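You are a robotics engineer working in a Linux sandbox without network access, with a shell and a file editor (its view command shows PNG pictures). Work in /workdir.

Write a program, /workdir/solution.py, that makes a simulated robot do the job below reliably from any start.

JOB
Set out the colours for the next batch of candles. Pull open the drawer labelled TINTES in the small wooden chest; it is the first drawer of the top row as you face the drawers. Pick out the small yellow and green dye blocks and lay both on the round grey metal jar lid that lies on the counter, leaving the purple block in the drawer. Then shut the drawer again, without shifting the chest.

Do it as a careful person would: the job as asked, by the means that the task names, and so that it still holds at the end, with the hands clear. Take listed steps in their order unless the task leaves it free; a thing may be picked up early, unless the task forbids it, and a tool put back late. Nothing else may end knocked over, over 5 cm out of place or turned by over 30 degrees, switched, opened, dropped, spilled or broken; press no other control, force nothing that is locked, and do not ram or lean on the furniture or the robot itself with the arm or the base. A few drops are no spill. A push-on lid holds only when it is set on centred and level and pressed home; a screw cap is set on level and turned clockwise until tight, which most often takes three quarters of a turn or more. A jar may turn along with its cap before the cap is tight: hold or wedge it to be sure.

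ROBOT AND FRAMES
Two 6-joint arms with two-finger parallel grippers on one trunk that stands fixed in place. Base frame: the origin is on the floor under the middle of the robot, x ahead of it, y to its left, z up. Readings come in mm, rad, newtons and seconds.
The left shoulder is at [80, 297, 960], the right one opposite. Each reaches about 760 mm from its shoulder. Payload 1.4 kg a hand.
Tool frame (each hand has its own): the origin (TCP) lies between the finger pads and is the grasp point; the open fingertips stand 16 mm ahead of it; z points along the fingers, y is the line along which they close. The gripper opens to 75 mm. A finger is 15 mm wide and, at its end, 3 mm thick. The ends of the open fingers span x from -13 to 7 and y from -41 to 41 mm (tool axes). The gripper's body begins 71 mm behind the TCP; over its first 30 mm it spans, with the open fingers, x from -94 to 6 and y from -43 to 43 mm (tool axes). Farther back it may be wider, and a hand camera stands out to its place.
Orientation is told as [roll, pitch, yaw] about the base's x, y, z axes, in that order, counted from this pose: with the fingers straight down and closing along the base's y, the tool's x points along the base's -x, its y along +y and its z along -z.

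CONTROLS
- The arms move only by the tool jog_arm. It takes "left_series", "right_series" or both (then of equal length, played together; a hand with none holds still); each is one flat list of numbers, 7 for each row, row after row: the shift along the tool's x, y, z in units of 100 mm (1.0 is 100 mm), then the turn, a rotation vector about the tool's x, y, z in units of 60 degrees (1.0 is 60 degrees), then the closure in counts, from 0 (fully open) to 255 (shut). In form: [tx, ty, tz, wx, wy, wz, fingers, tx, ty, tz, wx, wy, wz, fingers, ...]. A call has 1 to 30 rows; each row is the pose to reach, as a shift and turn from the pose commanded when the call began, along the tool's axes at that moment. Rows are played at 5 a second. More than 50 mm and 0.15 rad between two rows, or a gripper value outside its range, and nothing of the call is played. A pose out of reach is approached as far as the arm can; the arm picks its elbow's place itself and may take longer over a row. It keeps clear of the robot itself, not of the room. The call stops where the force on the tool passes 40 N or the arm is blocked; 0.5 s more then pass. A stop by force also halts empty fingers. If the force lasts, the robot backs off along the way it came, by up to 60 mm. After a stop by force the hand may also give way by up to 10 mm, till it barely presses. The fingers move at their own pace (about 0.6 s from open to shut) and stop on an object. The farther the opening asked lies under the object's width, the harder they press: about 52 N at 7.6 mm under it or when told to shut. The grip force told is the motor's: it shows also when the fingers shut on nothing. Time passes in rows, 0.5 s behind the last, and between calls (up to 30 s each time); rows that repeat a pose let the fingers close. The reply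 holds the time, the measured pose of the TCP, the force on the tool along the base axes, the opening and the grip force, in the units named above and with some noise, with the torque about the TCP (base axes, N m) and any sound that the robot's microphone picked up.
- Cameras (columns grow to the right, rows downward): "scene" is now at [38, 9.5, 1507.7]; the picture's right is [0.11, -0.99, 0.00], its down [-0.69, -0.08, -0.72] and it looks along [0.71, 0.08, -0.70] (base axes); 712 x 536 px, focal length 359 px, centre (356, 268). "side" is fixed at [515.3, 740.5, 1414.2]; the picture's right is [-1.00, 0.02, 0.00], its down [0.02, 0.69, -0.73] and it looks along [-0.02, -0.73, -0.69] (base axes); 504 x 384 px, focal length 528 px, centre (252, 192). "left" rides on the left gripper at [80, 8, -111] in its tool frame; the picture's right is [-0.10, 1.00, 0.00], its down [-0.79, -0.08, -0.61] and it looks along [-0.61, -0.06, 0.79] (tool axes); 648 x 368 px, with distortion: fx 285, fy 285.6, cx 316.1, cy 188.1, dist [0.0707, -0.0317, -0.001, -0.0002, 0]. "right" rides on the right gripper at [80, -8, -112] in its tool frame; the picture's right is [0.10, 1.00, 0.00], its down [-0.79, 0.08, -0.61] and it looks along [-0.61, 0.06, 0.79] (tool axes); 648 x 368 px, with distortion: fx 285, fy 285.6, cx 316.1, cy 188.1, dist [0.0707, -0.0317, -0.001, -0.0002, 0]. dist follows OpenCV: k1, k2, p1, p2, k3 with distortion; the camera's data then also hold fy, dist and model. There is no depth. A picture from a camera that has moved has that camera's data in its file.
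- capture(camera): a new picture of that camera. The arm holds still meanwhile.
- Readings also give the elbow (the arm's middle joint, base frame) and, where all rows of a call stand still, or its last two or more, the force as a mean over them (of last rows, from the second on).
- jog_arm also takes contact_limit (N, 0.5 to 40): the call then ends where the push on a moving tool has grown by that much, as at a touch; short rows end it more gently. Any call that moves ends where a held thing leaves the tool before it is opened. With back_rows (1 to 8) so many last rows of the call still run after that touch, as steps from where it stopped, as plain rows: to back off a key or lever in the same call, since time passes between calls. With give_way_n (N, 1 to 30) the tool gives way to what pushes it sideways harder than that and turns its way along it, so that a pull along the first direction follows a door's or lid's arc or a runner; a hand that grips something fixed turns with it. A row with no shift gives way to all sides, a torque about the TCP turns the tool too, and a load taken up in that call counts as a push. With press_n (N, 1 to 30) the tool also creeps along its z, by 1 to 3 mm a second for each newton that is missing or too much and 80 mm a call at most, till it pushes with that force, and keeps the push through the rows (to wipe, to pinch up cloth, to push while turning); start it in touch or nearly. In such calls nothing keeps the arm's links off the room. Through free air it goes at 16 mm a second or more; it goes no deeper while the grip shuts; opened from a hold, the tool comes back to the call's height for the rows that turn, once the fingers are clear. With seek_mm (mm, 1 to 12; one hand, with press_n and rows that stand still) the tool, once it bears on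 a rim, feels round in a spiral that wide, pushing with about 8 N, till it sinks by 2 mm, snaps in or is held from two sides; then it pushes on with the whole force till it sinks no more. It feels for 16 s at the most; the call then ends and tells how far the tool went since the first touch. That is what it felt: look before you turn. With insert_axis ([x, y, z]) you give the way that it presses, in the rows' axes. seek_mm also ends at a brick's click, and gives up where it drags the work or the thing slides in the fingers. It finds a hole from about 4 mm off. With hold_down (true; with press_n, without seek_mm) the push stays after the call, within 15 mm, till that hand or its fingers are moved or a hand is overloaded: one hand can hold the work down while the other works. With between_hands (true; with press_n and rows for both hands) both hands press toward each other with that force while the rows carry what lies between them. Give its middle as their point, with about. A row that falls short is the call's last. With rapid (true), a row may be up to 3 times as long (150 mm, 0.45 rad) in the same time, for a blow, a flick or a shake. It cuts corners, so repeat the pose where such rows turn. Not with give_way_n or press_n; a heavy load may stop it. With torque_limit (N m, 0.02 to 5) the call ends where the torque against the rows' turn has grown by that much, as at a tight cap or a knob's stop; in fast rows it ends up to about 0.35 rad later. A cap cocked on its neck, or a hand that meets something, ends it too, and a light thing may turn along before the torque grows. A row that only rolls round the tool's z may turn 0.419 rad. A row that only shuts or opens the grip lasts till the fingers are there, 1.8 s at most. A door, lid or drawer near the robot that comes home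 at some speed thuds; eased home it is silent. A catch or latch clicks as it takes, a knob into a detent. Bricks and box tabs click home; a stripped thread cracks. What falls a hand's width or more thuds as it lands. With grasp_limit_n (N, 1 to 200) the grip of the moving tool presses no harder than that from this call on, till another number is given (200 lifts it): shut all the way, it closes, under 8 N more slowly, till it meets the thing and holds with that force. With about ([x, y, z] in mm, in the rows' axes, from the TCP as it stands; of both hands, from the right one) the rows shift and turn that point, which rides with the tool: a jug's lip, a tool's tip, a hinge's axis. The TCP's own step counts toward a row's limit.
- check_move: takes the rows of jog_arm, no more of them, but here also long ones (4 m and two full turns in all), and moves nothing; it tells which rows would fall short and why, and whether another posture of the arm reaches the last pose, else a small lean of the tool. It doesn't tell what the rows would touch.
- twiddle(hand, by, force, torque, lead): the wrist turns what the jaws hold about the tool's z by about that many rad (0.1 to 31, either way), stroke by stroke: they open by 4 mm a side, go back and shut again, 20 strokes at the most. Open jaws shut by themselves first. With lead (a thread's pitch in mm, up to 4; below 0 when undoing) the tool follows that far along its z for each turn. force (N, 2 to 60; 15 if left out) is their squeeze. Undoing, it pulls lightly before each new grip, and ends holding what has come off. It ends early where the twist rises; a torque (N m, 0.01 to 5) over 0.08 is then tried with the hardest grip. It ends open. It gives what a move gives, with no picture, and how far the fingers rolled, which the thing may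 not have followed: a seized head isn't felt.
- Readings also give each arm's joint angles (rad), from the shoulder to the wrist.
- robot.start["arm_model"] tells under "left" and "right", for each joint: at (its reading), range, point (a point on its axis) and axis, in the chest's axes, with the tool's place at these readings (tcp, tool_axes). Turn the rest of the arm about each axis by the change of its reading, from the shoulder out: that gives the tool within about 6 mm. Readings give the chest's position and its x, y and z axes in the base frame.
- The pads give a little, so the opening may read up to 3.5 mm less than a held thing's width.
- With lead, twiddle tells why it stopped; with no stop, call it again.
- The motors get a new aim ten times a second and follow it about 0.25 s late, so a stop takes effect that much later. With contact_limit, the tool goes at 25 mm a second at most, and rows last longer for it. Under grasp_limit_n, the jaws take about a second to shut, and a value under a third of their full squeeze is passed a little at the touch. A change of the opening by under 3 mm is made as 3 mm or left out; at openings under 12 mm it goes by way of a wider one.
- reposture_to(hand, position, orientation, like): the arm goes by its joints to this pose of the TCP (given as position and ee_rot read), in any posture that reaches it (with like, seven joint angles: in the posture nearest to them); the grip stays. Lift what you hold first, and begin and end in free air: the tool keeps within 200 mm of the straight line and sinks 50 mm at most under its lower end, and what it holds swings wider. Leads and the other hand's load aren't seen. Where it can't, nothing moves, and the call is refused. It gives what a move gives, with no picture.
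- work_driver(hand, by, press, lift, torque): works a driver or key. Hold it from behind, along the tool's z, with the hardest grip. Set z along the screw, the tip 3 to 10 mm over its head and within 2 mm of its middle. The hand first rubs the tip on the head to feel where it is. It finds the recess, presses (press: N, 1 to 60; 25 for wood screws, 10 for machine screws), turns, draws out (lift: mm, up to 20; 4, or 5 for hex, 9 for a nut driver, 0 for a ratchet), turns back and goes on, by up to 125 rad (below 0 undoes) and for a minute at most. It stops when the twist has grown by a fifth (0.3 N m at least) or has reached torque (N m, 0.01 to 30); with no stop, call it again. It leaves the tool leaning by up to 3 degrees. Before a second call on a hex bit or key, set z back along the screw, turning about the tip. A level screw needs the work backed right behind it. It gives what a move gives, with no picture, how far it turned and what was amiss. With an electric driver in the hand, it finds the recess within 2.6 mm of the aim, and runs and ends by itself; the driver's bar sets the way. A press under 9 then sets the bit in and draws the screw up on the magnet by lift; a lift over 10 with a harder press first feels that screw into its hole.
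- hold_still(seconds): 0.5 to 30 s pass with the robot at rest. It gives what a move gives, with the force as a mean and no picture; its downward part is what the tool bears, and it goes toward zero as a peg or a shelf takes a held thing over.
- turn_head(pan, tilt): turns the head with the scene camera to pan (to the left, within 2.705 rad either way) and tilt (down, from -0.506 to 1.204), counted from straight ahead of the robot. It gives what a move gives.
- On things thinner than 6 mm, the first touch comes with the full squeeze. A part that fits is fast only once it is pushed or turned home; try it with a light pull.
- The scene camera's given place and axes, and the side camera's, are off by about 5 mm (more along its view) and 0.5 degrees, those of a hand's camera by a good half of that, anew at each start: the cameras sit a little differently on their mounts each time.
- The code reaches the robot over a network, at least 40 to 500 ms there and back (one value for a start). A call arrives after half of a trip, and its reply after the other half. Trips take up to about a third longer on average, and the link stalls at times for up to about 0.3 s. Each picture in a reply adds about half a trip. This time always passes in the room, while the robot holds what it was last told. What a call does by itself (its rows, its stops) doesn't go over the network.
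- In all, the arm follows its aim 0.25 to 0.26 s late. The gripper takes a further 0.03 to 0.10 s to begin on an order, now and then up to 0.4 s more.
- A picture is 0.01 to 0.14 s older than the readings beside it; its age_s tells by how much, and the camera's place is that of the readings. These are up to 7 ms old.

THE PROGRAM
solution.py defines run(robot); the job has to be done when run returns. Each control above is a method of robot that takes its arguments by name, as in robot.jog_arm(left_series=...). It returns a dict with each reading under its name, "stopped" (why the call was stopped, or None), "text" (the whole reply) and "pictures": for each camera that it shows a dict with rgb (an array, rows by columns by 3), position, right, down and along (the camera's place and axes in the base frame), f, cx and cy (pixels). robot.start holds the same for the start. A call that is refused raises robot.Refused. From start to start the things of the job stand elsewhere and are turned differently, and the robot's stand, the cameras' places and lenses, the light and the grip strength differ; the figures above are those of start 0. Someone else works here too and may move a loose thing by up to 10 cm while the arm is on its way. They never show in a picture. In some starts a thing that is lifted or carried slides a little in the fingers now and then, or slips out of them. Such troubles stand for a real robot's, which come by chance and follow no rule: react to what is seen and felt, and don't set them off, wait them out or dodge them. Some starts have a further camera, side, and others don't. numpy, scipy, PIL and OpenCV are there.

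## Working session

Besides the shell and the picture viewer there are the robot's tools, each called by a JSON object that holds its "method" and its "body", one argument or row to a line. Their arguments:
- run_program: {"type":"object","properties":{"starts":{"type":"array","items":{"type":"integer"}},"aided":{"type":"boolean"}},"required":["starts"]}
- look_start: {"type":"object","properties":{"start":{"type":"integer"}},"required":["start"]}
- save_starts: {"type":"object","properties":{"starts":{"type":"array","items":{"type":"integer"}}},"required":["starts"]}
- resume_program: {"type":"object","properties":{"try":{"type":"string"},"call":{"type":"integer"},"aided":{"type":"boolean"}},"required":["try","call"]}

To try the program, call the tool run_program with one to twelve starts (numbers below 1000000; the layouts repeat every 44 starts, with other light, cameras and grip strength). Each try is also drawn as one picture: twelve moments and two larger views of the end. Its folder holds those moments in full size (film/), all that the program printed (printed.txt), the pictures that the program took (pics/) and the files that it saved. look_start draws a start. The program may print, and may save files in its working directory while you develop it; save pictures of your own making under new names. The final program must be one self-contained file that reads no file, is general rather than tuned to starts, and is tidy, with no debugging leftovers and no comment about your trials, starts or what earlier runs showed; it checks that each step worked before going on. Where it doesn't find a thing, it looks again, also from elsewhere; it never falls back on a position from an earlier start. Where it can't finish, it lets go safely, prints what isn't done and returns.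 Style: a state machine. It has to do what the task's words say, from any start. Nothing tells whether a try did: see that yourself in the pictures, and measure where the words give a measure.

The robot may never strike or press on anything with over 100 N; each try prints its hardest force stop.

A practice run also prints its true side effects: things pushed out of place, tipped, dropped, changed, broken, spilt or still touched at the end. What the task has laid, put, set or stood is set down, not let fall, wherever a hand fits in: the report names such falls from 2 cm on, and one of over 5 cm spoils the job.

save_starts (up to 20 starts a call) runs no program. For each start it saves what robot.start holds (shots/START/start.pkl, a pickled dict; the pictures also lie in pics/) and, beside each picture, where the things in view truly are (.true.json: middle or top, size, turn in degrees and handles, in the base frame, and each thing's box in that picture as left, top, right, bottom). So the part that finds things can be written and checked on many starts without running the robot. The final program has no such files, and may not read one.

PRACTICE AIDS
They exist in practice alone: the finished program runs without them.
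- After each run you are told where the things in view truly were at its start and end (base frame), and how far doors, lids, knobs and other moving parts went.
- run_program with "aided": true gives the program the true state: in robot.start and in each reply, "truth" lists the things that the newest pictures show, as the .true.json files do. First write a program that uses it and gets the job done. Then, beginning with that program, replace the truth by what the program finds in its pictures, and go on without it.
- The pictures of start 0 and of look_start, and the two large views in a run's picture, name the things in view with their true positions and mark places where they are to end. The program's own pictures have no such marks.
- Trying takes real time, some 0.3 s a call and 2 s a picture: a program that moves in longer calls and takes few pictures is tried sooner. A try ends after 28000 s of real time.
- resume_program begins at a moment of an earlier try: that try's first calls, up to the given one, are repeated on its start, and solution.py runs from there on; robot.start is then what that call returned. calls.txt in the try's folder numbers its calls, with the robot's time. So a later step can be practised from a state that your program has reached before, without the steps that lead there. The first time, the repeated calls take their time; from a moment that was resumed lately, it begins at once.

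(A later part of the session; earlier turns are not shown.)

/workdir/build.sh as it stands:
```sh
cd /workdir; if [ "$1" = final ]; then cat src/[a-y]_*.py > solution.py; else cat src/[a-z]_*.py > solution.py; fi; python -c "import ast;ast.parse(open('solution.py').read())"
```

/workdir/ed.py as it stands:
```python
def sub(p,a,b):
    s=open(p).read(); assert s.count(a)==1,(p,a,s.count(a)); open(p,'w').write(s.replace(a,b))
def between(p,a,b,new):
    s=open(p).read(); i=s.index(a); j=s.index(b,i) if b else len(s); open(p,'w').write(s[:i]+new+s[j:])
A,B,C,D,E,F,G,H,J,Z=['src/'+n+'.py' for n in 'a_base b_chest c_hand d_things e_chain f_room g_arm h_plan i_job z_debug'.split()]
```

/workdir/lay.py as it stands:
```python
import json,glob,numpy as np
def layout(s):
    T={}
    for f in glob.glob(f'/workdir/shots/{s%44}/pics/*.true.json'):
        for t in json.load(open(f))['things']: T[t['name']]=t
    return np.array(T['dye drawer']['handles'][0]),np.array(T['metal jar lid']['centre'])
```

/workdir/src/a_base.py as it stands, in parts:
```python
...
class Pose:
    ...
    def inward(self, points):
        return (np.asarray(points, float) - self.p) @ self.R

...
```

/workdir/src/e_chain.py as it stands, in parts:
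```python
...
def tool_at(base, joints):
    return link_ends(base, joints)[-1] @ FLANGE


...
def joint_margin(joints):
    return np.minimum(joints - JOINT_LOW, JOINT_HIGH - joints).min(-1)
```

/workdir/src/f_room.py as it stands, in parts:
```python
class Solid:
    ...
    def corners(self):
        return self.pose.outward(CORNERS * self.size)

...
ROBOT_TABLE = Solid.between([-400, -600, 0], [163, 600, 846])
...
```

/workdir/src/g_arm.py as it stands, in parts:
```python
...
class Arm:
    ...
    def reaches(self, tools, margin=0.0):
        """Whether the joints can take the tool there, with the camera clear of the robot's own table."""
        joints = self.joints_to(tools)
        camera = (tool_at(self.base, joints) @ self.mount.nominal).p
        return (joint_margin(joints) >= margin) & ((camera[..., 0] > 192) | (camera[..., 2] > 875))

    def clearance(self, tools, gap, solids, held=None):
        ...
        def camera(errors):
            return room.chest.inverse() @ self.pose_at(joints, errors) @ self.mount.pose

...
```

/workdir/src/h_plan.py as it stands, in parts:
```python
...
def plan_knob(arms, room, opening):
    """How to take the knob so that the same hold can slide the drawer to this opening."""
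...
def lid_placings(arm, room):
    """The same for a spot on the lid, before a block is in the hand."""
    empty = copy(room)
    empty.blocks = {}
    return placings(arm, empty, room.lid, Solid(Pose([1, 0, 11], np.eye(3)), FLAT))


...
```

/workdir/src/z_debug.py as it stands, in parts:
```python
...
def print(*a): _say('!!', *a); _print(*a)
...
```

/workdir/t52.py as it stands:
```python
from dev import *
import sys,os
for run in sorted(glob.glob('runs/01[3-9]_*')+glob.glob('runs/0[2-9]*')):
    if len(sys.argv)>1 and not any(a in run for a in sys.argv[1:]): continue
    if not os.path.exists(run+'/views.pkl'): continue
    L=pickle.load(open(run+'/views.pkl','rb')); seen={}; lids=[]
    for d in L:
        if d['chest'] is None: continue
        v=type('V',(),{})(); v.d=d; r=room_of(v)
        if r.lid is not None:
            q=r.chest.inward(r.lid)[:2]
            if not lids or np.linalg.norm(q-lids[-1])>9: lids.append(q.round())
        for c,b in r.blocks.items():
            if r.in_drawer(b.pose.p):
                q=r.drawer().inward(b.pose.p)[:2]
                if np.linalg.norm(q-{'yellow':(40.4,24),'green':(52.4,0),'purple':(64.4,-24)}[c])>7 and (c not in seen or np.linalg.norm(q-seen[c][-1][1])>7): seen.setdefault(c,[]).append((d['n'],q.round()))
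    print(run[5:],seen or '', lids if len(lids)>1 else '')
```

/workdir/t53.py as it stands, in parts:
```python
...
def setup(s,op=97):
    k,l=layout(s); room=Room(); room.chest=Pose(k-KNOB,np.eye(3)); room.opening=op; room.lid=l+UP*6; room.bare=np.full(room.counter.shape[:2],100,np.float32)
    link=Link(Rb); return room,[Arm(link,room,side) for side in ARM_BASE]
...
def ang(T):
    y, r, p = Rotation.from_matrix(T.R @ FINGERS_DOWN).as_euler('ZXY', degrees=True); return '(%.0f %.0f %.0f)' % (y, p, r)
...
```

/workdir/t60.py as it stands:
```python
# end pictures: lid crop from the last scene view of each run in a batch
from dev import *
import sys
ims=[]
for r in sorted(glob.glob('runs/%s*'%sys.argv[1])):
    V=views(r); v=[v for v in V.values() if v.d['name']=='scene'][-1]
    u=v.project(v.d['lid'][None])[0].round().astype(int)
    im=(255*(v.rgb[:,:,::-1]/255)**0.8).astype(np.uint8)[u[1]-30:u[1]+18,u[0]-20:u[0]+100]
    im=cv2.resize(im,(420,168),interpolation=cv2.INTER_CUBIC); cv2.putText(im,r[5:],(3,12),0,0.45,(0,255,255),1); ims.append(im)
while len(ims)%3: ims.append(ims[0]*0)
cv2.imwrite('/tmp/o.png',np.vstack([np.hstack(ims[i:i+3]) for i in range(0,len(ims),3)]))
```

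```bash
cd /workdir && cat > t61.py <<'E'
from t53 import *
from lay import layout
for s in sorted(range(44),key=lambda s:layout(s)[0][0]):
    if len(sys.argv)>1 and layout(s)[0][0]>float(sys.argv[1]): break
    room,arms=setup(s,0); a=plan_knob(arms,room,97); room.opening=97; b=plan_knob(arms,room,0)
    f=lambda p: p and '%s c%.1f %s'%(p.arm.side[0],p.cost,ang(p.way[0]))
    print(s,layout(s)[0].round(),room.chest.inward(room.lid).round(),f(a),f(b),'lid',['%.1f'%lid_placings(x,room)[1].min(initial=np.inf) for x in arms])
E
python3 t61.py 480 > /tmp/a.txt
python3 - <<'E'
from ed import *
sub(G,"""        camera = (tool_at(self.base, joints) @ self.mount.nominal).p
        return (joint_margin(joints) >= margin) & ((camera[..., 0] > 192) | (camera[..., 2] > 875))
""","""        beyond = (tool_at(self.base, joints) @ self.mount.nominal).p - ROBOT_TABLE.corners()[-1]
        return (joint_margin(joints) >= margin) & (beyond[..., ::2].max(-1) > 39 + 200 * margin)
""")
E
python3 t61.py 480 > /tmp/b.txt; cat /tmp/a.txt; echo; cat /tmp/b.txt
```

```text
23 [303. -73. 828.] [ 61. 410.  12.] l c1.8 (-0 -35 0) l c1.8 (-0 -35 0) lid ['0.5', '1.1']
37 [338. -73. 828.] [181. 267.  12.] l c1.8 (-0 -35 0) l c1.8 (-0 -35 0) lid ['0.5', '1.1']
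9 [352. -73. 828.] [ 89. 263.  12.] l c1.8 (-0 -35 0) l c1.8 (-0 -35 0) lid ['0.5', '0.7']
6 [ 358. -123.  828.] [ 88. 381.  12.] l c1.8 (-0 -35 0) l c1.8 (-0 -35 0) lid ['0.5', '1.0']
8 [ 378. -123.  828.] [  6. 298.  12.] l c1.8 (-0 -35 0) l c1.8 (-0 -35 0) lid ['0.5', '0.5']
16 [382. -73. 828.] [ 57. 282.  12.] l c1.8 (-0 -35 0) l c1.8 (-0 -35 0) lid ['0.5', '0.8']
32 [391. -73. 828.] [ 75. 323.  12.] l c1.8 (-0 -35 0) l c1.8 (-0 -35 0) lid ['0.5', '1.1']
10 [ 394. -123.  828.] [193. 331.  12.] l c1.8 (-0 -35 0) l c1.8 (-0 -35 0) lid ['0.8', '2.0']
34 [ 398. -123.  828.] [207. 254.  12.] l c1.8 (-0 -35 0) l c1.8 (-0 -35 0) lid ['1.2', '1.5']
20 [ 406. -123.  828.] [ 37. 358.  12.] l c1.8 (-0 -35 0) l c1.8 (-0 -35 0) lid ['0.5', '0.9']
22 [409. -73. 828.] [ 49. 242.  12.] l c1.8 (-0 -35 0) l c1.8 (-0 -35 0) lid ['0.5', '0.7']
25 [ 431. -123.  828.] [-34. 249.  12.] l c0.4 (-0 -40 0) l c0.4 (-0 -40 0) lid ['0.5', '0.5']
15 [446. -73. 828.] [125. 300.  12.] l c0.2 (-0 -45 0) l c0.2 (-0 -45 0) lid ['0.7', '2.0']
5 [ 459. -123.  828.] [  4. 395.  12.] l c0.2 (-0 -45 0) l c0.2 (-0 -45 0) lid ['0.5', '1.2']
2 [470. -73. 828.] [ 57. 252.  12.] l c0.2 (-0 -45 0) l c0.2 (-0 -45 0) lid ['0.6', '1.1']
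35 [477.  19. 828.] [-59. 308.  12.] l c0.2 (-0 -45 0) l c0.2 (-0 -45 0) lid ['0.5', '1.3']
38 [477.  -2. 828.] [ -3. 295.  12.] l c0.2 (-0 -45 0) l c0.2 (-0 -45 0) lid ['0.5', '1.5']
12 [478. -73. 828.] [-39. 273.  12.] l c0.2 (-0 -45 0) l c0.2 (-0 -45 0) lid ['0.5', '0.7']
33 [478. -73. 828.] [ 28. 315.  12.] l c0.2 (-0 -45 0) l c0.2 (-0 -45 0) lid ['0.5', '1.3']

23 [303. -73. 828.] [ 61. 410.  12.] l c5.0 (-0 -30 0) l c5.0 (-0 -30 0) lid ['0.5', '1.1']
37 [338. -73. 828.] [181. 267.  12.] l c5.0 (-0 -30 0) l c5.0 (-0 -30 0) lid ['0.5', '1.1']
9 [352. -73. 828.] [ 89. 263.  12.] l c5.0 (-0 -30 0) l c5.0 (-0 -30 0) lid ['0.5', '0.7']
6 [ 358. -123.  828.] [ 88. 381.  12.] l c5.0 (-0 -30 0) l c5.0 (-0 -30 0) lid ['0.5', '1.0']
8 [ 378. -123.  828.] [  6. 298.  12.] l c5.0 (-0 -30 0) l c5.0 (-0 -30 0) lid ['0.5', '0.5']
16 [382. -73. 828.] [ 57. 282.  12.] l c5.0 (-0 -30 0) l c5.0 (-0 -30 0) lid ['0.5', '0.8']
32 [391. -73. 828.] [ 75. 323.  12.] l c5.0 (-0 -30 0) l c5.0 (-0 -30 0) lid ['0.5', '1.1']
10 [ 394. -123.  828.] [193. 331.  12.] l c5.0 (-0 -30 0) l c5.0 (-0 -30 0) lid ['0.8', '2.0']
34 [ 398. -123.  828.] [207. 254.  12.] l c5.0 (-0 -30 0) l c5.0 (-0 -30 0) lid ['1.2', '1.5']
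20 [ 406. -123.  828.] [ 37. 358.  12.] l c5.0 (-0 -30 0) l c5.0 (-0 -30 0) lid ['0.5', '0.9']
22 [409. -73. 828.] [ 49. 242.  12.] l c5.0 (-0 -30 0) l c5.0 (-0 -30 0) lid ['0.5', '0.7']
25 [ 431. -123.  828.] [-34. 249.  12.] r c5.0 (-0 -30 0) r c5.0 (-0 -30 0) lid ['0.5', '0.5']
15 [446. -73. 828.] [125. 300.  12.] l c0.2 (-0 -45 0) l c0.2 (-0 -45 0) lid ['0.7', '2.0']
5 [ 459. -123.  828.] [  4. 395.  12.] l c0.2 (-0 -45 0) l c0.2 (-0 -45 0) lid ['0.5', '1.2']
2 [470. -73. 828.] [ 57. 252.  12.] l c0.2 (-0 -45 0) l c0.2 (-0 -45 0) lid ['0.6', '1.1']
35 [477.  19. 828.] [-59. 308.  12.] l c0.2 (-0 -45 0) l c0.2 (-0 -45 0) lid ['0.5', '1.3']
38 [477.  -2. 828.] [ -3. 295.  12.] l c0.2 (-0 -45 0) l c0.2 (-0 -45 0) lid ['0.5', '1.5']
12 [478. -73. 828.] [-39. 273.  12.] l c0.2 (-0 -45 0) l c0.2 (-0 -45 0) lid ['0.5', '0.7']
33 [478. -73. 828.] [ 28. 315.  12.] l c0.2 (-0 -45 0) l c0.2 (-0 -45 0) lid ['0.5', '1.3']
```

```bash
cd /workdir && python3 - <<'E'
from ed import *
sub(G,"""        return (joint_margin(joints) >= margin) & (beyond[..., ::2].max(-1) > 39 + 200 * margin)
""","""        return (joint_margin(joints) >= margin) & ((beyond[..., 0] > 39 + 200 * margin) | (beyond[..., 2] > 29))
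""")
E
python3 t61.py 460; sh build.sh
```

```text
23 [303. -73. 828.] [ 61. 410.  12.] l c1.8 (-0 -35 0) l c1.8 (-0 -35 0) lid ['0.5', '1.1']
37 [338. -73. 828.] [181. 267.  12.] l c1.8 (-0 -35 0) l c1.8 (-0 -35 0) lid ['0.5', '1.1']
9 [352. -73. 828.] [ 89. 263.  12.] l c1.8 (-0 -35 0) l c1.8 (-0 -35 0) lid ['0.5', '0.7']
6 [ 358. -123.  828.] [ 88. 381.  12.] l c1.8 (-0 -35 0) l c1.8 (-0 -35 0) lid ['0.5', '1.0']
8 [ 378. -123.  828.] [  6. 298.  12.] l c1.8 (-0 -35 0) l c1.8 (-0 -35 0) lid ['0.5', '0.5']
16 [382. -73. 828.] [ 57. 282.  12.] l c1.8 (-0 -35 0) l c1.8 (-0 -35 0) lid ['0.5', '0.8']
32 [391. -73. 828.] [ 75. 323.  12.] l c1.8 (-0 -35 0) l c1.8 (-0 -35 0) lid ['0.5', '1.1']
10 [ 394. -123.  828.] [193. 331.  12.] l c1.8 (-0 -35 0) l c1.8 (-0 -35 0) lid ['0.8', '2.0']
34 [ 398. -123.  828.] [207. 254.  12.] l c1.8 (-0 -35 0) l c1.8 (-0 -35 0) lid ['1.2', '1.5']
20 [ 406. -123.  828.] [ 37. 358.  12.] l c1.8 (-0 -35 0) l c1.8 (-0 -35 0) lid ['0.5', '0.9']
22 [409. -73. 828.] [ 49. 242.  12.] l c1.8 (-0 -35 0) l c1.8 (-0 -35 0) lid ['0.5', '0.7']
25 [ 431. -123.  828.] [-34. 249.  12.] l c1.8 (-0 -35 0) l c1.8 (-0 -35 0) lid ['0.5', '0.5']
15 [446. -73. 828.] [125. 300.  12.] l c0.2 (-0 -45 0) l c0.2 (-0 -45 0) lid ['0.7', '2.0']
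5 [ 459. -123.  828.] [  4. 395.  12.] l c0.2 (-0 -45 0) l c0.2 (-0 -45 0) lid ['0.5', '1.2']
```

{"method": "run_program", "body": {
  "starts": [0,1,2,3,5,6,11,23,39,40,41,25]
}}

```text
start 0: the program ran to its end; ended at 212 s after 109 calls; force stops 0; side effects: none; picture: runs/021_start0/film.png
truly, at the start (base frame, mm): dye drawer middle [599.0, 111.0, 830.0], slid to 0.0 (shut 0.0, open 100.0); metal jar lid middle [718.0, 278.0, 726.0], turned -162.0 degrees; wick drawer middle [599.0, 4.0, 830.0], slid to 0.0 (shut 0.0, open 100.0); tag drawer middle [599.0, -103.0, 830.0], slid to 0.0 (shut 0.0, open 100.0); clip drawer middle [599.0, 111.0, 753.0], slid to 0.0 (shut 0.0, open 100.0); cork drawer middle [599.0, 4.0, 753.0], slid to 0.0 (shut 0.0, open 100.0); small drawer chest middle [620.0, 4.0, 801.0], turned -90.0 degrees; sundries drawer middle [599.0, -103.0, 753.0], slid to 0.0 (shut 0.0, open 100.0); flat brush middle [654.0, 380.0, 757.0], turned -170.0 degrees
truly, at the end (base frame, mm): dye drawer middle [598.0, 111.0, 830.0], slid to 0.9 (shut 0.0, open 100.0); wax dye block middle [740.0, 284.0, 736.0], turned 15.0 degrees; metal jar lid middle [718.0, 278.0, 726.0], turned -162.0 degrees; wax dye block middle [709.0, 278.0, 736.0], turned 0.0 degrees; flat brush middle [654.0, 380.0, 757.0], turned -170.0 degrees
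truly, parts that move: dye drawer slides from 0 (shut) to 100 (open) mm: 0 at the start, 0 to 97 on the way, 0.9 at the end; wick drawer slides from 0 (shut) to 100 (open) mm: 0 at the start, 0 to 0 on the way, 0 at the end; tag drawer slides from 0 (shut) to 100 (open) mm: 0 at the start, 0 to 0 on the way, 0 at the end; clip drawer slides from 0 (shut) to 100 (open) mm: 0 at the start, 0 to 0 on the way, 0 at the end; cork drawer slides from 0 (shut) to 100 (open) mm: 0 at the start, 0 to 0 on the way, 0 at the end; sundries drawer slides from 0 (shut) to 100 (open) mm: 0 at the start, 0 to 0 on the way, 0 at the end; black hot plate dial turns from 0 (shut) to 180 (open) degrees: 0 at the start, 0 to 0 on the way, 0 at the end
Done: the yellow and the green block lie on the lid, and the drawer is shut.
FT OD FB PB LB FB FB PB LB FB FB SD CJ | calls 109 pics 36 cpu 24

start 1: the program ran to its end; ended at 399 s after 199 calls; force stops 0; side effects: none; picture: runs/021_start1/film.png
truly, at the start (base frame, mm): dye drawer middle [649.0, -24.0, 830.0], slid to 0.0 (shut 0.0, open 100.0); metal jar lid middle [556.0, 206.0, 726.0], turned -112.0 degrees; tag drawer middle [649.0, -238.0, 830.0], slid to 0.0 (shut 0.0, open 100.0)
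truly, at the end (base frame, mm): dye drawer middle [649.0, -24.0, 830.0], slid to 0.3 (shut 0.0, open 100.0); wax dye block middle [542.0, 208.0, 736.0], turned -80.0 degrees; metal jar lid middle [556.0, 206.0, 726.0], turned -112.0 degrees; wax dye block middle [572.0, 206.0, 736.0], turned -70.0 degrees; black hot plate dial middle [641.0, 525.0, 786.0], turned to 0.0 degrees (shut 0.0, open 180.0); tag drawer middle [649.0, -238.0, 830.0], slid to 0.0 (shut 0.0, open 100.0)
truly, parts that move: dye drawer slides from 0 (shut) to 100 (open) mm: 0 at the start, 0 to 98.3 on the way, 0.3 at the end; tag drawer slides from 0 (shut) to 100 (open) mm: 0 at the start, 0 to 0 on the way, 0 at the end; black hot plate dial turns from 0 (shut) to 180 (open) degrees: 0 at the start, 0 to 0 on the way, 0 at the end; clip drawer slides from 0 (shut) to 100 (open) mm: 0 at the start, 0 to 0 on the way, 0 at the end; wick drawer slides from 0 (shut) to 100 (open) mm: 0 at the start, 0 to 0 on the way, 0 at the end; cork drawer slides from 0 (shut) to 100 (open) mm: 0 at the start, 0 to 0 on the way, 0 at the end; sundries drawer slides from 0 (shut) to 100 (open) mm: 0 at the start, 0 to 0 on the way, 0 at the end
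Done: the yellow and the green block lie on the lid, and the drawer is shut.
FT OD FB PB LB FB PB FB PB LB FB FB PB LB FB PB LB FB FB SD CJ | calls 199 pics 56 cpu 41

start 2: the program ran to its end; ended at 226 s after 119 calls; force stops 0; side effects: none; picture: runs/021_start2/film.png
truly, at the start (base frame, mm): dye drawer middle [542.0, -73.0, 830.0], slid to 0.0 (shut 0.0, open 100.0); metal jar lid middle [545.0, 72.0, 726.0], turned 44.0 degrees; wick drawer middle [542.0, -180.0, 830.0], slid to 0.0 (shut 0.0, open 100.0); tag drawer middle [542.0, -287.0, 830.0], slid to 0.0 (shut 0.0, open 100.0); clip drawer middle [542.0, -73.0, 753.0], slid to 0.0 (shut 0.0, open 100.0); small drawer chest middle [563.0, -180.0, 801.0], turned -90.0 degrees; cork drawer middle [542.0, -180.0, 753.0], slid to 0.0 (shut 0.0, open 100.0); flat brush middle [654.0, 329.0, 757.0], turned -170.0 degrees; sundries drawer middle [542.0, -287.0, 753.0], slid to 0.0 (shut 0.0, open 100.0)
truly, at the end (base frame, mm): dye drawer middle [542.0, -73.0, 830.0], slid to 0.8 (shut 0.0, open 100.0); wax dye block middle [531.0, 72.0, 736.0], turned -170.0 degrees; metal jar lid middle [545.0, 72.0, 726.0], turned 44.0 degrees; wax dye block middle [563.0, 71.0, 736.0], turned -40.0 degrees; tag drawer middle [542.0, -287.0, 830.0], slid to 0.0 (shut 0.0, open 100.0); sundries drawer middle [542.0, -287.0, 753.0], slid to 0.0 (shut 0.0, open 100.0); black hot plate dial middle [591.0, 525.0, 786.0], turned to 0.0 degrees (shut 0.0, open 180.0); wick drawer middle [542.0, -180.0, 830.0], slid to 0.0 (shut 0.0, open 100.0); small drawer chest middle [563.0, -180.0, 801.0], turned -90.0 degrees; rounded board middle [480.0, 665.0, 736.0], turned -93.0 degrees; flat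 brush middle [654.0, 329.0, 757.0], turned -170.0 degrees; cork drawer middle [542.0, -180.0, 753.0], slid to 0.0 (shut 0.0, open 100.0)
truly, parts that move: dye drawer slides from 0 (shut) to 100 (open) mm: 0 at the start, 0 to 99.9 on the way, 0.8 at the end; wick drawer slides from 0 (shut) to 100 (open) mm: 0 at the start, 0 to 0 on the way, 0 at the end; tag drawer slides from 0 (shut) to 100 (open) mm: 0 at the start, 0 to 0 on the way, 0 at the end; clip drawer slides from 0 (shut) to 100 (open) mm: 0 at the start, 0 to 0 on the way, 0 at the end; cork drawer slides from 0 (shut) to 100 (open) mm: 0 at the start, 0 to 0 on the way, 0 at the end; sundries drawer slides from 0 (shut) to 100 (open) mm: 0 at the start, 0 to 0 on the way, 0 at the end; black hot plate dial turns from 0 (shut) to 180 (open) degrees: 0 at the start, 0 to 0 on the way, 0 at the end
Done: the yellow and the green block lie on the lid, and the drawer is shut.
FT OD FB PB LB FB FB PB LB FB FB SD CJ | calls 119 pics 37 cpu 29

start 3: the program ran to its end; ended at 332 s after 163 calls; force stops 0; side effects: none; picture: runs/021_start3/film.png
truly, at the start (base frame, mm): dye drawer middle [617.0, -73.0, 830.0], slid to 0.0 (shut 0.0, open 100.0); metal jar lid middle [567.0, 184.0, 726.0], turned -37.0 degrees; flat brush middle [604.0, 330.0, 757.0], turned -170.0 degrees; tag drawer middle [617.0, -287.0, 830.0], slid to 0.0 (shut 0.0, open 100.0); sundries drawer middle [617.0, -287.0, 753.0], slid to 0.0 (shut 0.0, open 100.0); clip drawer middle [617.0, -73.0, 753.0], slid to 0.0 (shut 0.0, open 100.0); black hot plate dial middle [541.0, 525.0, 786.0], turned to 0.0 degrees (shut 0.0, open 180.0); long plywood board middle [645.0, -725.0, 729.0], turned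 -93.0 degrees
truly, at the end (base frame, mm): dye drawer middle [617.0, -73.0, 830.0], slid to 0.5 (shut 0.0, open 100.0); wax dye block middle [554.0, 180.0, 736.0], turned 60.0 degrees; metal jar lid middle [567.0, 184.0, 726.0], turned -37.0 degrees; wax dye block middle [570.0, 200.0, 736.0], turned -80.0 degrees; black hot plate dial middle [541.0, 525.0, 786.0], turned to 0.0 degrees (shut 0.0, open 180.0); flat brush middle [604.0, 330.0, 757.0], turned -170.0 degrees; tag drawer middle [617.0, -287.0, 830.0], slid to 0.0 (shut 0.0, open 100.0); rounded board middle [430.0, 665.0, 736.0], turned -93.0 degrees; melting pot middle [670.0, 525.0, 896.0], turned -105.0 degrees; sundries drawer middle [617.0, -287.0, 753.0], slid to 0.0 (shut 0.0, open 100.0); wick drawer middle [617.0, -180.0, 830.0], slid to 0.0 (shut 0.0, open 100.0)
truly, parts that move: dye drawer slides from 0 (shut) to 100 (open) mm: 0 at the start, 0 to 97.4 on the way, 0.5 at the end; tag drawer slides from 0 (shut) to 100 (open) mm: 0 at the start, 0 to 0 on the way, 0 at the end; sundries drawer slides from 0 (shut) to 100 (open) mm: 0 at the start, 0 to 0 on the way, 0 at the end; clip drawer slides from 0 (shut) to 100 (open) mm: 0 at the start, 0 to 0 on the way, 0 at the end; black hot plate dial turns from 0 (shut) to 180 (open) degrees: 0 at the start, 0 to 0 on the way, 0 at the end; wick drawer slides from 0 (shut) to 100 (open) mm: 0 at the start, 0 to 0 on the way, 0 at the end; cork drawer slides from 0 (shut) to 100 (open) mm: 0 at the start, 0 to 0 on the way, 0 at the end
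Done: the yellow and the green block lie on the lid, and the drawer is shut.
FT OD FB PB LB FB PB LB FB FB PB LB FB PB LB FB FB SD CJ | calls 163 pics 48 cpu 35

start 5: the program ran to its end; ended at 230 s after 128 calls; force stops 0; side effects: none; picture: runs/021_start5/film.png
truly, at the start (base frame, mm): dye drawer middle [531.0, -123.0, 830.0], slid to 0.0 (shut 0.0, open 100.0); metal jar lid middle [481.0, 165.0, 726.0], turned 25.0 degrees; tag drawer middle [531.0, -337.0, 830.0], slid to 0.0 (shut 0.0, open 100.0); sundries drawer middle [531.0, -337.0, 753.0], slid to 0.0 (shut 0.0, open 100.0); wick drawer middle [531.0, -230.0, 830.0], slid to 0.0 (shut 0.0, open 100.0); clip drawer middle [531.0, -123.0, 753.0], slid to 0.0 (shut 0.0, open 100.0); flat brush middle [654.0, 279.0, 757.0], turned -170.0 degrees; small drawer chest middle [552.0, -230.0, 801.0], turned -90.0 degrees; cork drawer middle [531.0, -230.0, 753.0], slid to 0.0 (shut 0.0, open 100.0)
truly, at the end (base frame, mm): dye drawer middle [531.0, -123.0, 830.0], slid to 0.4 (shut 0.0, open 100.0); metal jar lid middle [481.0, 165.0, 726.0], turned 25.0 degrees; wax dye block middle [497.0, 166.0, 736.0], turned 39.0 degrees; tag drawer middle [531.0, -337.0, 830.0], slid to 0.0 (shut 0.0, open 100.0); sundries drawer middle [531.0, -337.0, 753.0], slid to 0.0 (shut 0.0, open 100.0); wick drawer middle [531.0, -230.0, 830.0], slid to 0.0 (shut 0.0, open 100.0); black hot plate dial middle [591.0, 475.0, 786.0], turned to 0.0 degrees (shut 0.0, open 180.0); small drawer chest middle [552.0, -230.0, 801.0], turned -90.0 degrees; rounded board middle [480.0, 615.0, 736.0], turned -93.0 degrees; cork drawer middle [531.0, -230.0, 753.0], slid to 0.0 (shut 0.0, open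 100.0); cork stopper middle [562.0, -242.0, 742.0], turned -90.0 degrees; flat brush middle [654.0, 279.0, 757.0], turned -170.0 degrees; melting pot middle [720.0, 475.0, 896.0], turned -105.0 degrees
truly, parts that move: dye drawer slides from 0 (shut) to 100 (open) mm: 0 at the start, 0 to 99.2 on the way, 0.4 at the end; tag drawer slides from 0 (shut) to 100 (open) mm: 0 at the start, 0 to 0 on the way, 0 at the end; sundries drawer slides from 0 (shut) to 100 (open) mm: 0 at the start, 0 to 0 on the way, 0 at the end; wick drawer slides from 0 (shut) to 100 (open) mm: 0 at the start, 0 to 0 on the way, 0 at the end; clip drawer slides from 0 (shut) to 100 (open) mm: 0 at the start, 0 to 0 on the way, 0 at the end; cork drawer slides from 0 (shut) to 100 (open) mm: 0 at the start, 0 to 0 on the way, 0 at the end; black hot plate dial turns from 0 (shut) to 180 (open) degrees: 0 at the start, 0 to 0 on the way, 0 at the end
Done: the yellow and the green block lie on the lid, and the drawer is shut.
FT OD FB PB LB FB FB PB LB FB FB SD CJ | calls 128 pics 38 cpu 28

start 6: the program ran to its end; ended at 221 s after 115 calls; force stops 0; side effects: none; picture: runs/021_start6/film.png
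truly, at the start (base frame, mm): dye drawer middle [430.0, -123.0, 830.0], slid to 0.0 (shut 0.0, open 100.0); metal jar lid middle [464.0, 151.0, 726.0], turned -71.0 degrees; wick drawer middle [430.0, -230.0, 830.0], slid to 0.0 (shut 0.0, open 100.0); small drawer chest middle [451.0, -230.0, 801.0], turned -90.0 degrees; tag drawer middle [430.0, -337.0, 830.0], slid to 0.0 (shut 0.0, open 100.0); cork drawer middle [430.0, -230.0, 753.0], slid to 0.0 (shut 0.0, open 100.0); clip drawer middle [430.0, -123.0, 753.0], slid to 0.0 (shut 0.0, open 100.0); sundries drawer middle [430.0, -337.0, 753.0], slid to 0.0 (shut 0.0, open 100.0); flat brush middle [654.0, 279.0, 757.0], turned -170.0 degrees
truly, at the end (base frame, mm): dye drawer middle [430.0, -123.0, 830.0], slid to -0.0 (shut 0.0, open 100.0); wax dye block middle [449.0, 144.0, 736.0], turned 11.0 degrees; metal jar lid middle [464.0, 151.0, 726.0], turned -71.0 degrees; wax dye block middle [483.0, 150.0, 736.0], turned -29.0 degrees; tag drawer middle [430.0, -337.0, 830.0], slid to 0.0 (shut 0.0, open 100.0); sundries drawer middle [430.0, -337.0, 753.0], slid to 0.0 (shut 0.0, open 100.0); wick drawer middle [430.0, -230.0, 830.0], slid to 0.0 (shut 0.0, open 100.0); small drawer chest middle [451.0, -230.0, 801.0], turned -90.0 degrees; cork drawer middle [430.0, -230.0, 753.0], slid to 0.0 (shut 0.0, open 100.0); cork stopper middle [461.0, -242.0, 742.0], turned -90.0 degrees; black hot plate dial middle [591.0, 475.0, 786.0], turned to 0.0 degrees (shut 0.0, open 180.0); rounded board middle [480.0, 615.0, 736.0], turned -93.0 degrees; clip drawer middle [430.0, -123.0, 753.0], slid to 0.0 (shut 0.0, open 100.0); flat brush middle [654.0, 279.0, 757.0], turned -170.0 degrees
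truly, parts that move: dye drawer slides from 0 (shut) to 100 (open) mm: 0 at the start, 0 to 98 on the way, -0 at the end; wick drawer slides from 0 (shut) to 100 (open) mm: 0 at the start, 0 to 0 on the way, 0 at the end; tag drawer slides from 0 (shut) to 100 (open) mm: 0 at the start, 0 to 0 on the way, 0 at the end; cork drawer slides from 0 (shut) to 100 (open) mm: 0 at the start, 0 to 0 on the way, 0 at the end; clip drawer slides from 0 (shut) to 100 (open) mm: 0 at the start, 0 to 0 on the way, 0 at the end; sundries drawer slides from 0 (shut) to 100 (open) mm: 0 at the start, 0 to 0 on the way, 0 at the end; black hot plate dial turns from 0 (shut) to 180 (open) degrees: 0 at the start, 0 to 0 on the way, 0 at the end
Done: the yellow and the green block lie on the lid, and the drawer is shut.
FT OD FB PB LB FB FB PB LB FB FB SD CJ | calls 115 pics 36 cpu 26

start 11: the program ran to its end; ended at 353 s after 208 calls; force stops 0; side effects: none; picture: runs/021_start11/film.png
truly, at the start (base frame, mm): dye drawer middle [631.0, -123.0, 830.0], slid to 0.0 (shut 0.0, open 100.0); metal jar lid middle [704.0, 173.0, 726.0], turned -62.0 degrees; wick drawer middle [631.0, -230.0, 830.0], slid to 0.0 (shut 0.0, open 100.0); tag drawer middle [631.0, -337.0, 830.0], slid to 0.0 (shut 0.0, open 100.0); small drawer chest middle [652.0, -230.0, 801.0], turned -90.0 degrees; cork drawer middle [631.0, -230.0, 753.0], slid to 0.0 (shut 0.0, open 100.0); clip drawer middle [631.0, -123.0, 753.0], slid to 0.0 (shut 0.0, open 100.0); sundries drawer middle [631.0, -337.0, 753.0], slid to 0.0 (shut 0.0, open 100.0); flat brush middle [604.0, 279.0, 757.0], turned -170.0 degrees
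truly, at the end (base frame, mm): dye drawer middle [631.0, -123.0, 830.0], slid to -0.0 (shut 0.0, open 100.0); wax dye block middle [709.0, 156.0, 736.0], turned -8.0 degrees; metal jar lid middle [704.0, 173.0, 726.0], turned -62.0 degrees; wax dye block middle [701.0, 188.0, 736.0], turned 88.0 degrees; black hot plate dial middle [541.0, 475.0, 786.0], turned to 0.0 degrees (shut 0.0, open 180.0); rounded board middle [430.0, 615.0, 736.0], turned -93.0 degrees; tag drawer middle [631.0, -338.0, 830.0], slid to 0.0 (shut 0.0, open 100.0); flat brush middle [604.0, 279.0, 757.0], turned -170.0 degrees; melting pot middle [670.0, 475.0, 896.0], turned -105.0 degrees; wick drawer middle [631.0, -230.0, 830.0], slid to 0.0 (shut 0.0, open 100.0); sundries drawer middle [631.0, -338.0, 753.0], slid to 0.0 (shut 0.0, open 100.0); black hot plate middle [670.0, 475.0, 784.0], turned -90.0 degrees
truly, parts that move: dye drawer slides from 0 (shut) to 100 (open) mm: 0 at the start, 0 to 96.5 on the way, -0 at the end; wick drawer slides from 0 (shut) to 100 (open) mm: 0 at the start, 0 to 0 on the way, 0 at the end; tag drawer slides from 0 (shut) to 100 (open) mm: 0 at the start, 0 to 0 on the way, 0 at the end; cork drawer slides from 0 (shut) to 100 (open) mm: 0 at the start, 0 to 0 on the way, 0 at the end; clip drawer slides from 0 (shut) to 100 (open) mm: 0 at the start, 0 to 0 on the way, 0 at the end; sundries drawer slides from 0 (shut) to 100 (open) mm: 0 at the start, 0 to 0 on the way, 0 at the end; black hot plate dial turns from 0 (shut) to 180 (open) degrees: 0 at the start, 0 to 0 on the way, 0 at the end
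Done: the yellow and the green block lie on the lid, and the drawer is shut.
FT OD FB PB LB FB PB LB FB FB PB LB FB PB LB FB FB SD CJ | calls 208 pics 57 cpu 37

start 23: the program ran to its end; ended at 212 s after 108 calls; force stops 0; side effects: none; picture: runs/021_start23/film.png
truly, at the start (base frame, mm): dye drawer middle [375.0, -73.0, 830.0], slid to 0.0 (shut 0.0, open 100.0); metal jar lid middle [382.0, 230.0, 726.0], turned 116.0 degrees; tag drawer middle [375.0, -287.0, 830.0], slid to 0.0 (shut 0.0, open 100.0); sundries drawer middle [375.0, -287.0, 753.0], slid to 0.0 (shut 0.0, open 100.0); wick drawer middle [375.0, -180.0, 830.0], slid to 0.0 (shut 0.0, open 100.0); small drawer chest middle [396.0, -180.0, 801.0], turned -90.0 degrees; cork drawer middle [375.0, -180.0, 753.0], slid to 0.0 (shut 0.0, open 100.0); clip drawer middle [375.0, -73.0, 753.0], slid to 0.0 (shut 0.0, open 100.0); long plywood board middle [645.0, -725.0, 729.0], turned -93.0 degrees; flat brush middle [604.0, 329.0, 757.0], turned -170.0 degrees
truly, at the end (base frame, mm): dye drawer middle [375.0, -73.0, 830.0], slid to -0.0 (shut 0.0, open 100.0); wax dye block middle [368.0, 231.0, 736.0], turned 8.0 degrees; metal jar lid middle [382.0, 230.0, 726.0], turned 116.0 degrees; wax dye block middle [400.0, 233.0, 736.0], turned 29.0 degrees; tag drawer middle [375.0, -287.0, 830.0], slid to 0.0 (shut 0.0, open 100.0); sundries drawer middle [375.0, -287.0, 753.0], slid to 0.0 (shut 0.0, open 100.0); wick drawer middle [375.0, -180.0, 830.0], slid to 0.0 (shut 0.0, open 100.0); small drawer chest middle [396.0, -180.0, 801.0], turned -90.0 degrees; black hot plate dial middle [541.0, 525.0, 786.0], turned to 0.0 degrees (shut 0.0, open 180.0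); cork drawer middle [375.0, -180.0, 753.0], slid to 0.0 (shut 0.0, open 100.0); cork stopper middle [406.0, -192.0, 742.0], turned -90.0 degrees; flat brush middle [604.0, 329.0, 757.0], turned -170.0 degrees; rounded board middle [430.0, 665.0, 736.0], turned -93.0 degrees; melting pot middle [670.0, 525.0, 896.0], turned -105.0 degrees
truly, parts that move: dye drawer slides from 0 (shut) to 100 (open) mm: 0 at the start, 0 to 100 on the way, -0 at the end; tag drawer slides from 0 (shut) to 100 (open) mm: 0 at the start, 0 to 0 on the way, 0 at the end; sundries drawer slides from 0 (shut) to 100 (open) mm: 0 at the start, 0 to 0 on the way, 0 at the end; wick drawer slides from 0 (shut) to 100 (open) mm: 0 at the start, 0 to 0 on the way, 0 at the end; cork drawer slides from 0 (shut) to 100 (open) mm: 0 at the start, 0 to 0 on the way, 0 at the end; clip drawer slides from 0 (shut) to 100 (open) mm: 0 at the start, 0 to 0 on the way, 0 at the end; black hot plate dial turns from 0 (shut) to 180 (open) degrees: 0 at the start, 0 to 0 on the way, 0 at the end
Done: the yellow and the green block lie on the lid, and the drawer is shut.
FT OD FB PB LB FB FB PB LB FB FB SD CJ | calls 108 pics 36 cpu 27

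start 39: the program ran to its end; ended at 254 s after 119 calls; force stops 0; side effects: none; picture: runs/021_start39/film.png
truly, at the start (base frame, mm): dye drawer middle [561.0, -73.0, 830.0], slid to 0.0 (shut 0.0, open 100.0); metal jar lid middle [591.0, 183.0, 726.0], turned 78.0 degrees; tag drawer middle [561.0, -287.0, 830.0], slid to 0.0 (shut 0.0, open 100.0); clip drawer middle [561.0, -73.0, 753.0], slid to 0.0 (shut 0.0, open 100.0); sundries drawer middle [561.0, -287.0, 753.0], slid to 0.0 (shut 0.0, open 100.0); wick drawer middle [561.0, -180.0, 830.0], slid to 0.0 (shut 0.0, open 100.0); small drawer chest middle [582.0, -180.0, 801.0], turned -90.0 degrees; cork drawer middle [561.0, -180.0, 753.0], slid to 0.0 (shut 0.0, open 100.0)
truly, at the end (base frame, mm): dye drawer middle [561.0, -73.0, 830.0], slid to 0.6 (shut 0.0, open 100.0); wax dye block middle [587.0, 170.0, 736.0], turned -110.0 degrees; metal jar lid middle [591.0, 183.0, 726.0], turned 78.0 degrees; wax dye block middle [598.0, 197.0, 736.0], turned -41.0 degrees; tag drawer middle [561.0, -287.0, 830.0], slid to 0.0 (shut 0.0, open 100.0); sundries drawer middle [561.0, -287.0, 753.0], slid to 0.0 (shut 0.0, open 100.0); wick drawer middle [561.0, -180.0, 830.0], slid to 0.0 (shut 0.0, open 100.0); black hot plate dial middle [641.0, 525.0, 786.0], turned to 0.0 degrees (shut 0.0, open 180.0); small drawer chest middle [582.0, -180.0, 801.0], turned -90.0 degrees; cork drawer middle [561.0, -180.0, 753.0], slid to 0.0 (shut 0.0, open 100.0)
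truly, parts that move: dye drawer slides from 0 (shut) to 100 (open) mm: 0 at the start, 0 to 98.3 on the way, 0.6 at the end; tag drawer slides from 0 (shut) to 100 (open) mm: 0 at the start, 0 to 0 on the way, 0 at the end; clip drawer slides from 0 (shut) to 100 (open) mm: 0 at the start, 0 to 0 on the way, 0 at the end; sundries drawer slides from 0 (shut) to 100 (open) mm: 0 at the start, 0 to 0 on the way, 0 at the end; wick drawer slides from 0 (shut) to 100 (open) mm: 0 at the start, 0 to 0 on the way, 0 at the end; cork drawer slides from 0 (shut) to 100 (open) mm: 0 at the start, 0 to 0 on the way, 0 at the end; black hot plate dial turns from 0 (shut) to 180 (open) degrees: 0 at the start, 0 to 0 on the way, 0 at the end
Done: the yellow and the green block lie on the lid, and the drawer is shut.
FT OD FB PB LB FB FB PB LB FB FB SD CJ | calls 119 pics 37 cpu 27

start 40: the program ran to its end; ended at 238 s after 117 calls; force stops 0; side effects: none; picture: runs/021_start40/film.png
truly, at the start (base frame, mm): dye drawer middle [569.0, -73.0, 830.0], slid to 0.0 (shut 0.0, open 100.0); metal jar lid middle [623.0, 91.0, 726.0], turned -148.0 degrees; wick drawer middle [569.0, -180.0, 830.0], slid to 0.0 (shut 0.0, open 100.0); tag drawer middle [569.0, -287.0, 830.0], slid to 0.0 (shut 0.0, open 100.0); small drawer chest middle [590.0, -180.0, 801.0], turned -90.0 degrees; cork drawer middle [569.0, -180.0, 753.0], slid to 0.0 (shut 0.0, open 100.0); sundries drawer middle [569.0, -287.0, 753.0], slid to 0.0 (shut 0.0, open 100.0); clip drawer middle [569.0, -73.0, 753.0], slid to 0.0 (shut 0.0, open 100.0); flat brush middle [654.0, 329.0, 757.0], turned -170.0 degrees
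truly, at the end (base frame, mm): dye drawer middle [569.0, -73.0, 830.0], slid to 0.0 (shut 0.0, open 100.0); wax dye block middle [638.0, 85.0, 736.0], turned -171.0 degrees; metal jar lid middle [623.0, 91.0, 726.0], turned -148.0 degrees; wax dye block middle [618.0, 104.0, 736.0], turned -30.0 degrees; tag drawer middle [569.0, -288.0, 830.0], slid to 0.0 (shut 0.0, open 100.0); black hot plate dial middle [591.0, 525.0, 786.0], turned to 0.0 degrees (shut 0.0, open 180.0); sundries drawer middle [569.0, -288.0, 753.0], slid to 0.0 (shut 0.0, open 100.0); wick drawer middle [569.0, -180.0, 830.0], slid to 0.0 (shut 0.0, open 100.0); flat brush middle [654.0, 329.0, 757.0], turned -170.0 degrees; rounded board middle [480.0, 665.0, 736.0], turned -93.0 degrees
truly, parts that move: dye drawer slides from 0 (shut) to 100 (open) mm: 0 at the start, 0 to 97.3 on the way, 0 at the end; wick drawer slides from 0 (shut) to 100 (open) mm: 0 at the start, 0 to 0 on the way, 0 at the end; tag drawer slides from 0 (shut) to 100 (open) mm: 0 at the start, 0 to 0 on the way, 0 at the end; cork drawer slides from 0 (shut) to 100 (open) mm: 0 at the start, 0 to 0 on the way, 0 at the end; sundries drawer slides from 0 (shut) to 100 (open) mm: 0 at the start, 0 to 0 on the way, 0 at the end; clip drawer slides from 0 (shut) to 100 (open) mm: 0 at the start, 0 to 0 on the way, 0 at the end; black hot plate dial turns from 0 (shut) to 180 (open) degrees: 0 at the start, 0 to 0 on the way, 0 at the end
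Done: the yellow and the green block lie on the lid, and the drawer is shut.
FT OD FB PB LB FB FB PB LB FB FB SD CJ | calls 117 pics 38 cpu 28

start 41: the program ran to its end; ended at 268 s after 150 calls; force stops 0; side effects: none; picture: runs/021_start41/film.png
truly, at the start (base frame, mm): dye drawer middle [629.0, -23.0, 830.0], slid to 0.0 (shut 0.0, open 100.0); metal jar lid middle [711.0, 178.0, 726.0], turned -23.0 degrees; wick drawer middle [629.0, -130.0, 830.0], slid to 0.0 (shut 0.0, open 100.0); tag drawer middle [629.0, -237.0, 830.0], slid to 0.0 (shut 0.0, open 100.0); cork drawer middle [629.0, -130.0, 753.0], slid to 0.0 (shut 0.0, open 100.0); small drawer chest middle [650.0, -130.0, 801.0], turned -90.0 degrees; sundries drawer middle [629.0, -237.0, 753.0], slid to 0.0 (shut 0.0, open 100.0); clip drawer middle [629.0, -23.0, 753.0], slid to 0.0 (shut 0.0, open 100.0); flat brush middle [654.0, 379.0, 757.0], turned -170.0 degrees
truly, at the end (base frame, mm): dye drawer middle [628.0, -23.0, 830.0], slid to 1.1 (shut 0.0, open 100.0); wax dye block middle [719.0, 164.0, 736.0], turned -131.0 degrees; metal jar lid middle [711.0, 178.0, 726.0], turned -23.0 degrees; wax dye block middle [700.0, 187.0, 736.0], turned -10.0 degrees; flat brush middle [654.0, 379.0, 757.0], turned -170.0 degrees; tag drawer middle [629.0, -237.0, 830.0], slid to 0.0 (shut 0.0, open 100.0)
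truly, parts that move: dye drawer slides from 0 (shut) to 100 (open) mm: 0 at the start, 0 to 96.8 on the way, 1.1 at the end; wick drawer slides from 0 (shut) to 100 (open) mm: 0 at the start, 0 to 0 on the way, 0 at the end; tag drawer slides from 0 (shut) to 100 (open) mm: 0 at the start, 0 to 0 on the way, 0 at the end; cork drawer slides from 0 (shut) to 100 (open) mm: 0 at the start, 0 to 0 on the way, 0 at the end; sundries drawer slides from 0 (shut) to 100 (open) mm: 0 at the start, 0 to 0 on the way, 0 at the end; clip drawer slides from 0 (shut) to 100 (open) mm: 0 at the start, 0 to 0 on the way, 0 at the end; black hot plate dial turns from 0 (shut) to 180 (open) degrees: 0 at the start, 0 to 0 on the way, 0 at the end
Done: the yellow and the green block lie on the lid, and the drawer is shut.
FT OD FB PB LB FB FB PB LB FB PB LB FB FB SD CJ | calls 150 pics 43 cpu 29

start 25: the program ran to its end; ended at 230 s after 114 calls; force stops 0; side effects: none; picture: runs/021_start25/film.png
truly, at the start (base frame, mm): dye drawer middle [503.0, -123.0, 830.0], slid to 0.0 (shut 0.0, open 100.0); metal jar lid middle [415.0, 19.0, 726.0], turned 20.0 degrees; wick drawer middle [503.0, -230.0, 830.0], slid to 0.0 (shut 0.0, open 100.0); tag drawer middle [503.0, -337.0, 830.0], slid to 0.0 (shut 0.0, open 100.0); small drawer chest middle [524.0, -230.0, 801.0], turned -90.0 degrees; cork drawer middle [503.0, -230.0, 753.0], slid to 0.0 (shut 0.0, open 100.0); clip drawer middle [503.0, -123.0, 753.0], slid to 0.0 (shut 0.0, open 100.0); sundries drawer middle [503.0, -337.0, 753.0], slid to 0.0 (shut 0.0, open 100.0); flat brush middle [654.0, 279.0, 757.0], turned -170.0 degrees
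truly, at the end (base frame, mm): dye drawer middle [503.0, -123.0, 830.0], slid to 0.3 (shut 0.0, open 100.0); wax dye block middle [398.0, 20.0, 736.0], turned 0.0 degrees; metal jar lid middle [415.0, 19.0, 726.0], turned 20.0 degrees; wax dye block middle [431.0, 18.0, 736.0], turned -179.0 degrees; tag drawer middle [503.0, -338.0, 830.0], slid to 0.0 (shut 0.0, open 100.0); sundries drawer middle [503.0, -338.0, 753.0], slid to 0.0 (shut 0.0, open 100.0); wick drawer middle [503.0, -230.0, 830.0], slid to 0.0 (shut 0.0, open 100.0); small drawer chest middle [524.0, -230.0, 801.0], turned -90.0 degrees; black hot plate dial middle [591.0, 475.0, 786.0], turned to 0.0 degrees (shut 0.0, open 180.0); cork drawer middle [503.0, -230.0, 753.0], slid to 0.0 (shut 0.0, open 100.0); rounded board middle [480.0, 615.0, 736.0], turned -93.0 degrees; cork stopper middle [534.0, -242.0, 742.0], turned -90.0 degrees; flat brush middle [654.0, 279.0, 757.0], turned -170.0 degrees
truly, parts that move: dye drawer slides from 0 (shut) to 100 (open) mm: 0 at the start, 0 to 97.1 on the way, 0.3 at the end; wick drawer slides from 0 (shut) to 100 (open) mm: 0 at the start, 0 to 0 on the way, 0 at the end; tag drawer slides from 0 (shut) to 100 (open) mm: 0 at the start, 0 to 0 on the way, 0 at the end; cork drawer slides from 0 (shut) to 100 (open) mm: 0 at the start, 0 to 0 on the way, 0 at the end; clip drawer slides from 0 (shut) to 100 (open) mm: 0 at the start, 0 to 0 on the way, 0 at the end; sundries drawer slides from 0 (shut) to 100 (open) mm: 0 at the start, 0 to 0 on the way, 0 at the end; black hot plate dial turns from 0 (shut) to 180 (open) degrees: 0 at the start, 0 to 0 on the way, 0 at the end
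Done: the yellow and the green block lie on the lid, and the drawer is shut.
FT OD FB PB LB FB FB PB LB FB FB SD CJ | calls 114 pics 36 cpu 28
```

```bash
cd /workdir && python3 t60.py 021; python3 t52.py 021; grep -v "^      \(call\|rows\)" runs/021_start1/events.txt | sed -n '/== pick_block green/,$p' | sed -n 22,75p
```

```text
021_start0  
021_start1  
021_start11  
021_start2  
021_start23  
021_start25  
021_start3  
021_start39  
021_start40  
021_start41  
021_start5  
021_start6  
  plan_laying right c3.4 [505.6 102.5 739.8] (70 -35 -10) g23 n16
   look 57 r [-144.8  193.9   56.9] (68 -47 -15) n 46 0.62 ride 70/89 corr [-0.6  0.9 -0.7] 0.2 deg op 97.7 
    follow miss [-0.6  1.2  2.1] calls 1
   look 59 r [-119.5  215.    42.7] (69 -42 -14) n 25 0.37 ride 35/83 corr [0.5 1.4 0.8] 0.4 deg op 98.4 
    follow miss [0.7 0.2 1.4] calls 1
   look 61 r [-102.7  223.5   27.7] (69 -37 -11) n 25 0.96 ride 18/19 corr [-0.  -3.6 -1. ] 0.7 deg op 96.6 
    follow miss [-1.   2.   2.8] calls 1
    grip (np.float64(23.000397530426568),) -> 23.2
    follow miss [-0.4 -1.6 -1.4] calls 1
== find_block green call 64 t 125.8
   look 68 l [-49.8 238.5 102.1] (40 14 -45) n 130 0.97 ride 28/28 corr [0.2 3.  1.5] 0.2 deg op 96.6 
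     spot green [511.  108.1 720. ] 1.00
     fit_block green [511.  108.1 724. ] yaw 69 h 8 fill 0.88
     spot yellow [489.  124.1 720. ] 0.07
     spot purple [421.   18.1 720. ] 0.00
== pick_block green call 68 t 141.9
  plan_pick left c1.0 [509.2 108.8 737.4] (-21 -10 0) g28 n13
    grip (np.float64(28.0),) -> 28.1
   look 71 l [-88.7 241.7  77.7] (-21 -10 -0) n 67 0.93 ride 51/63 corr [ 0.2  1.5 -1. ] 0.1 deg op 96.8 
     fit_block green [511.  108.6 724. ] yaw 72 h 8 fill 0.83
    follow miss [ 0.3 -1.1  2.1] calls 1
    settle miss [-3.3  1.9 -2.8] calls 3
   look 76 l [-93.7 244.1  29.2] (-21 -9 -0) n 30 0.97 ride 11/11 corr [-0.3 -0.2 -0.4] 0.2 deg op 96.6 
     fit_block green [515.5 118.6 727. ] yaw 132 h 14 fill -0.45
     spot green [479.   76.6 720. ] 0.00
    follow miss [ 0.2  0.4 -0.7] calls 1
== find_block green call 77 t 160.5
   look 79 l [-95.1 253.9 123.2] (-0 -15 -30) n 275 0.97 ride 140/144 corr [-0.5 -2.9  0.6] 0.3 deg op 96.8 
     spot green [503.  110.6 720. ] 0.00
   scene True 435 0.93 [581.1 -25.8 828. ] op 97.0
     lid True [560.4 203.5 731.9] 0.73 1.00
     spot green [609.  106.1 720. ] 0.95
   look 84 l [-60.  295.8 145.7] (-20 -30 -0) n 209 0.98 ride 98/101 corr [ 0.6  2.4 -0.1] 0.2 deg op 96.9 
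     spot green [607.  110.1 720. ] 1.00
     fit_block green [609.5 108.1 724. ] yaw 75 h 8 fill 0.78
     spot yellow [553.5 108.1 720. ] 0.05
     spot purple [519.5  18.1 720. ] 0.00
== pick_block green call 84 t 180.7
  plan_pick left c1.3 [604.4 109.4 737.6] (-15 -30 0) g28 n11
    grip (np.float64(28.0),) -> 28.1
   look 87 l [  2.7 243.9  67.5] (-15 -30 0) n 83 1.00 ride 8/10 corr [-0.2  0.9 -0.6] 0.1 deg op 96.9 
     fit_block green [609.  108.1 724. ] yaw 78 h 8 fill 0.83
    follow miss [ 0.5 -0.1  2.1] calls 1
    settle miss [1.1 0.4 2.2] calls 3
   look 92 l [  5.9 242.7  35. ] (-15 -30 0) n 85 0.98 ride 8/9 corr [ 0.  -0.3  0.2] 0.1 deg op 96.9 
     fit_block green [609.  108.6 724. ] yaw 78 h 8 fill 0.81
    follow miss [-0.5 -0.1  1.1] calls 1
   look 94 l [  4.2 243.   23.3] (-15 -30 -0) n 84 0.99 ride 2/18 corr [-0.  -0.  -0.4] 0.0 deg op 96.9 
     fit_block green [609.  108.6 724. ] yaw 75 h 8 fill 0.81
    follow miss [ 3.8 -0.9  6.4] calls 1
    settle miss [ 1.5 -1.7  4.2] calls 1
    grip (0, 30) -> 12.9
    follow miss [-0.8  0.7 -3.2] calls 1
== lay_block green call 98 t 204.4
```

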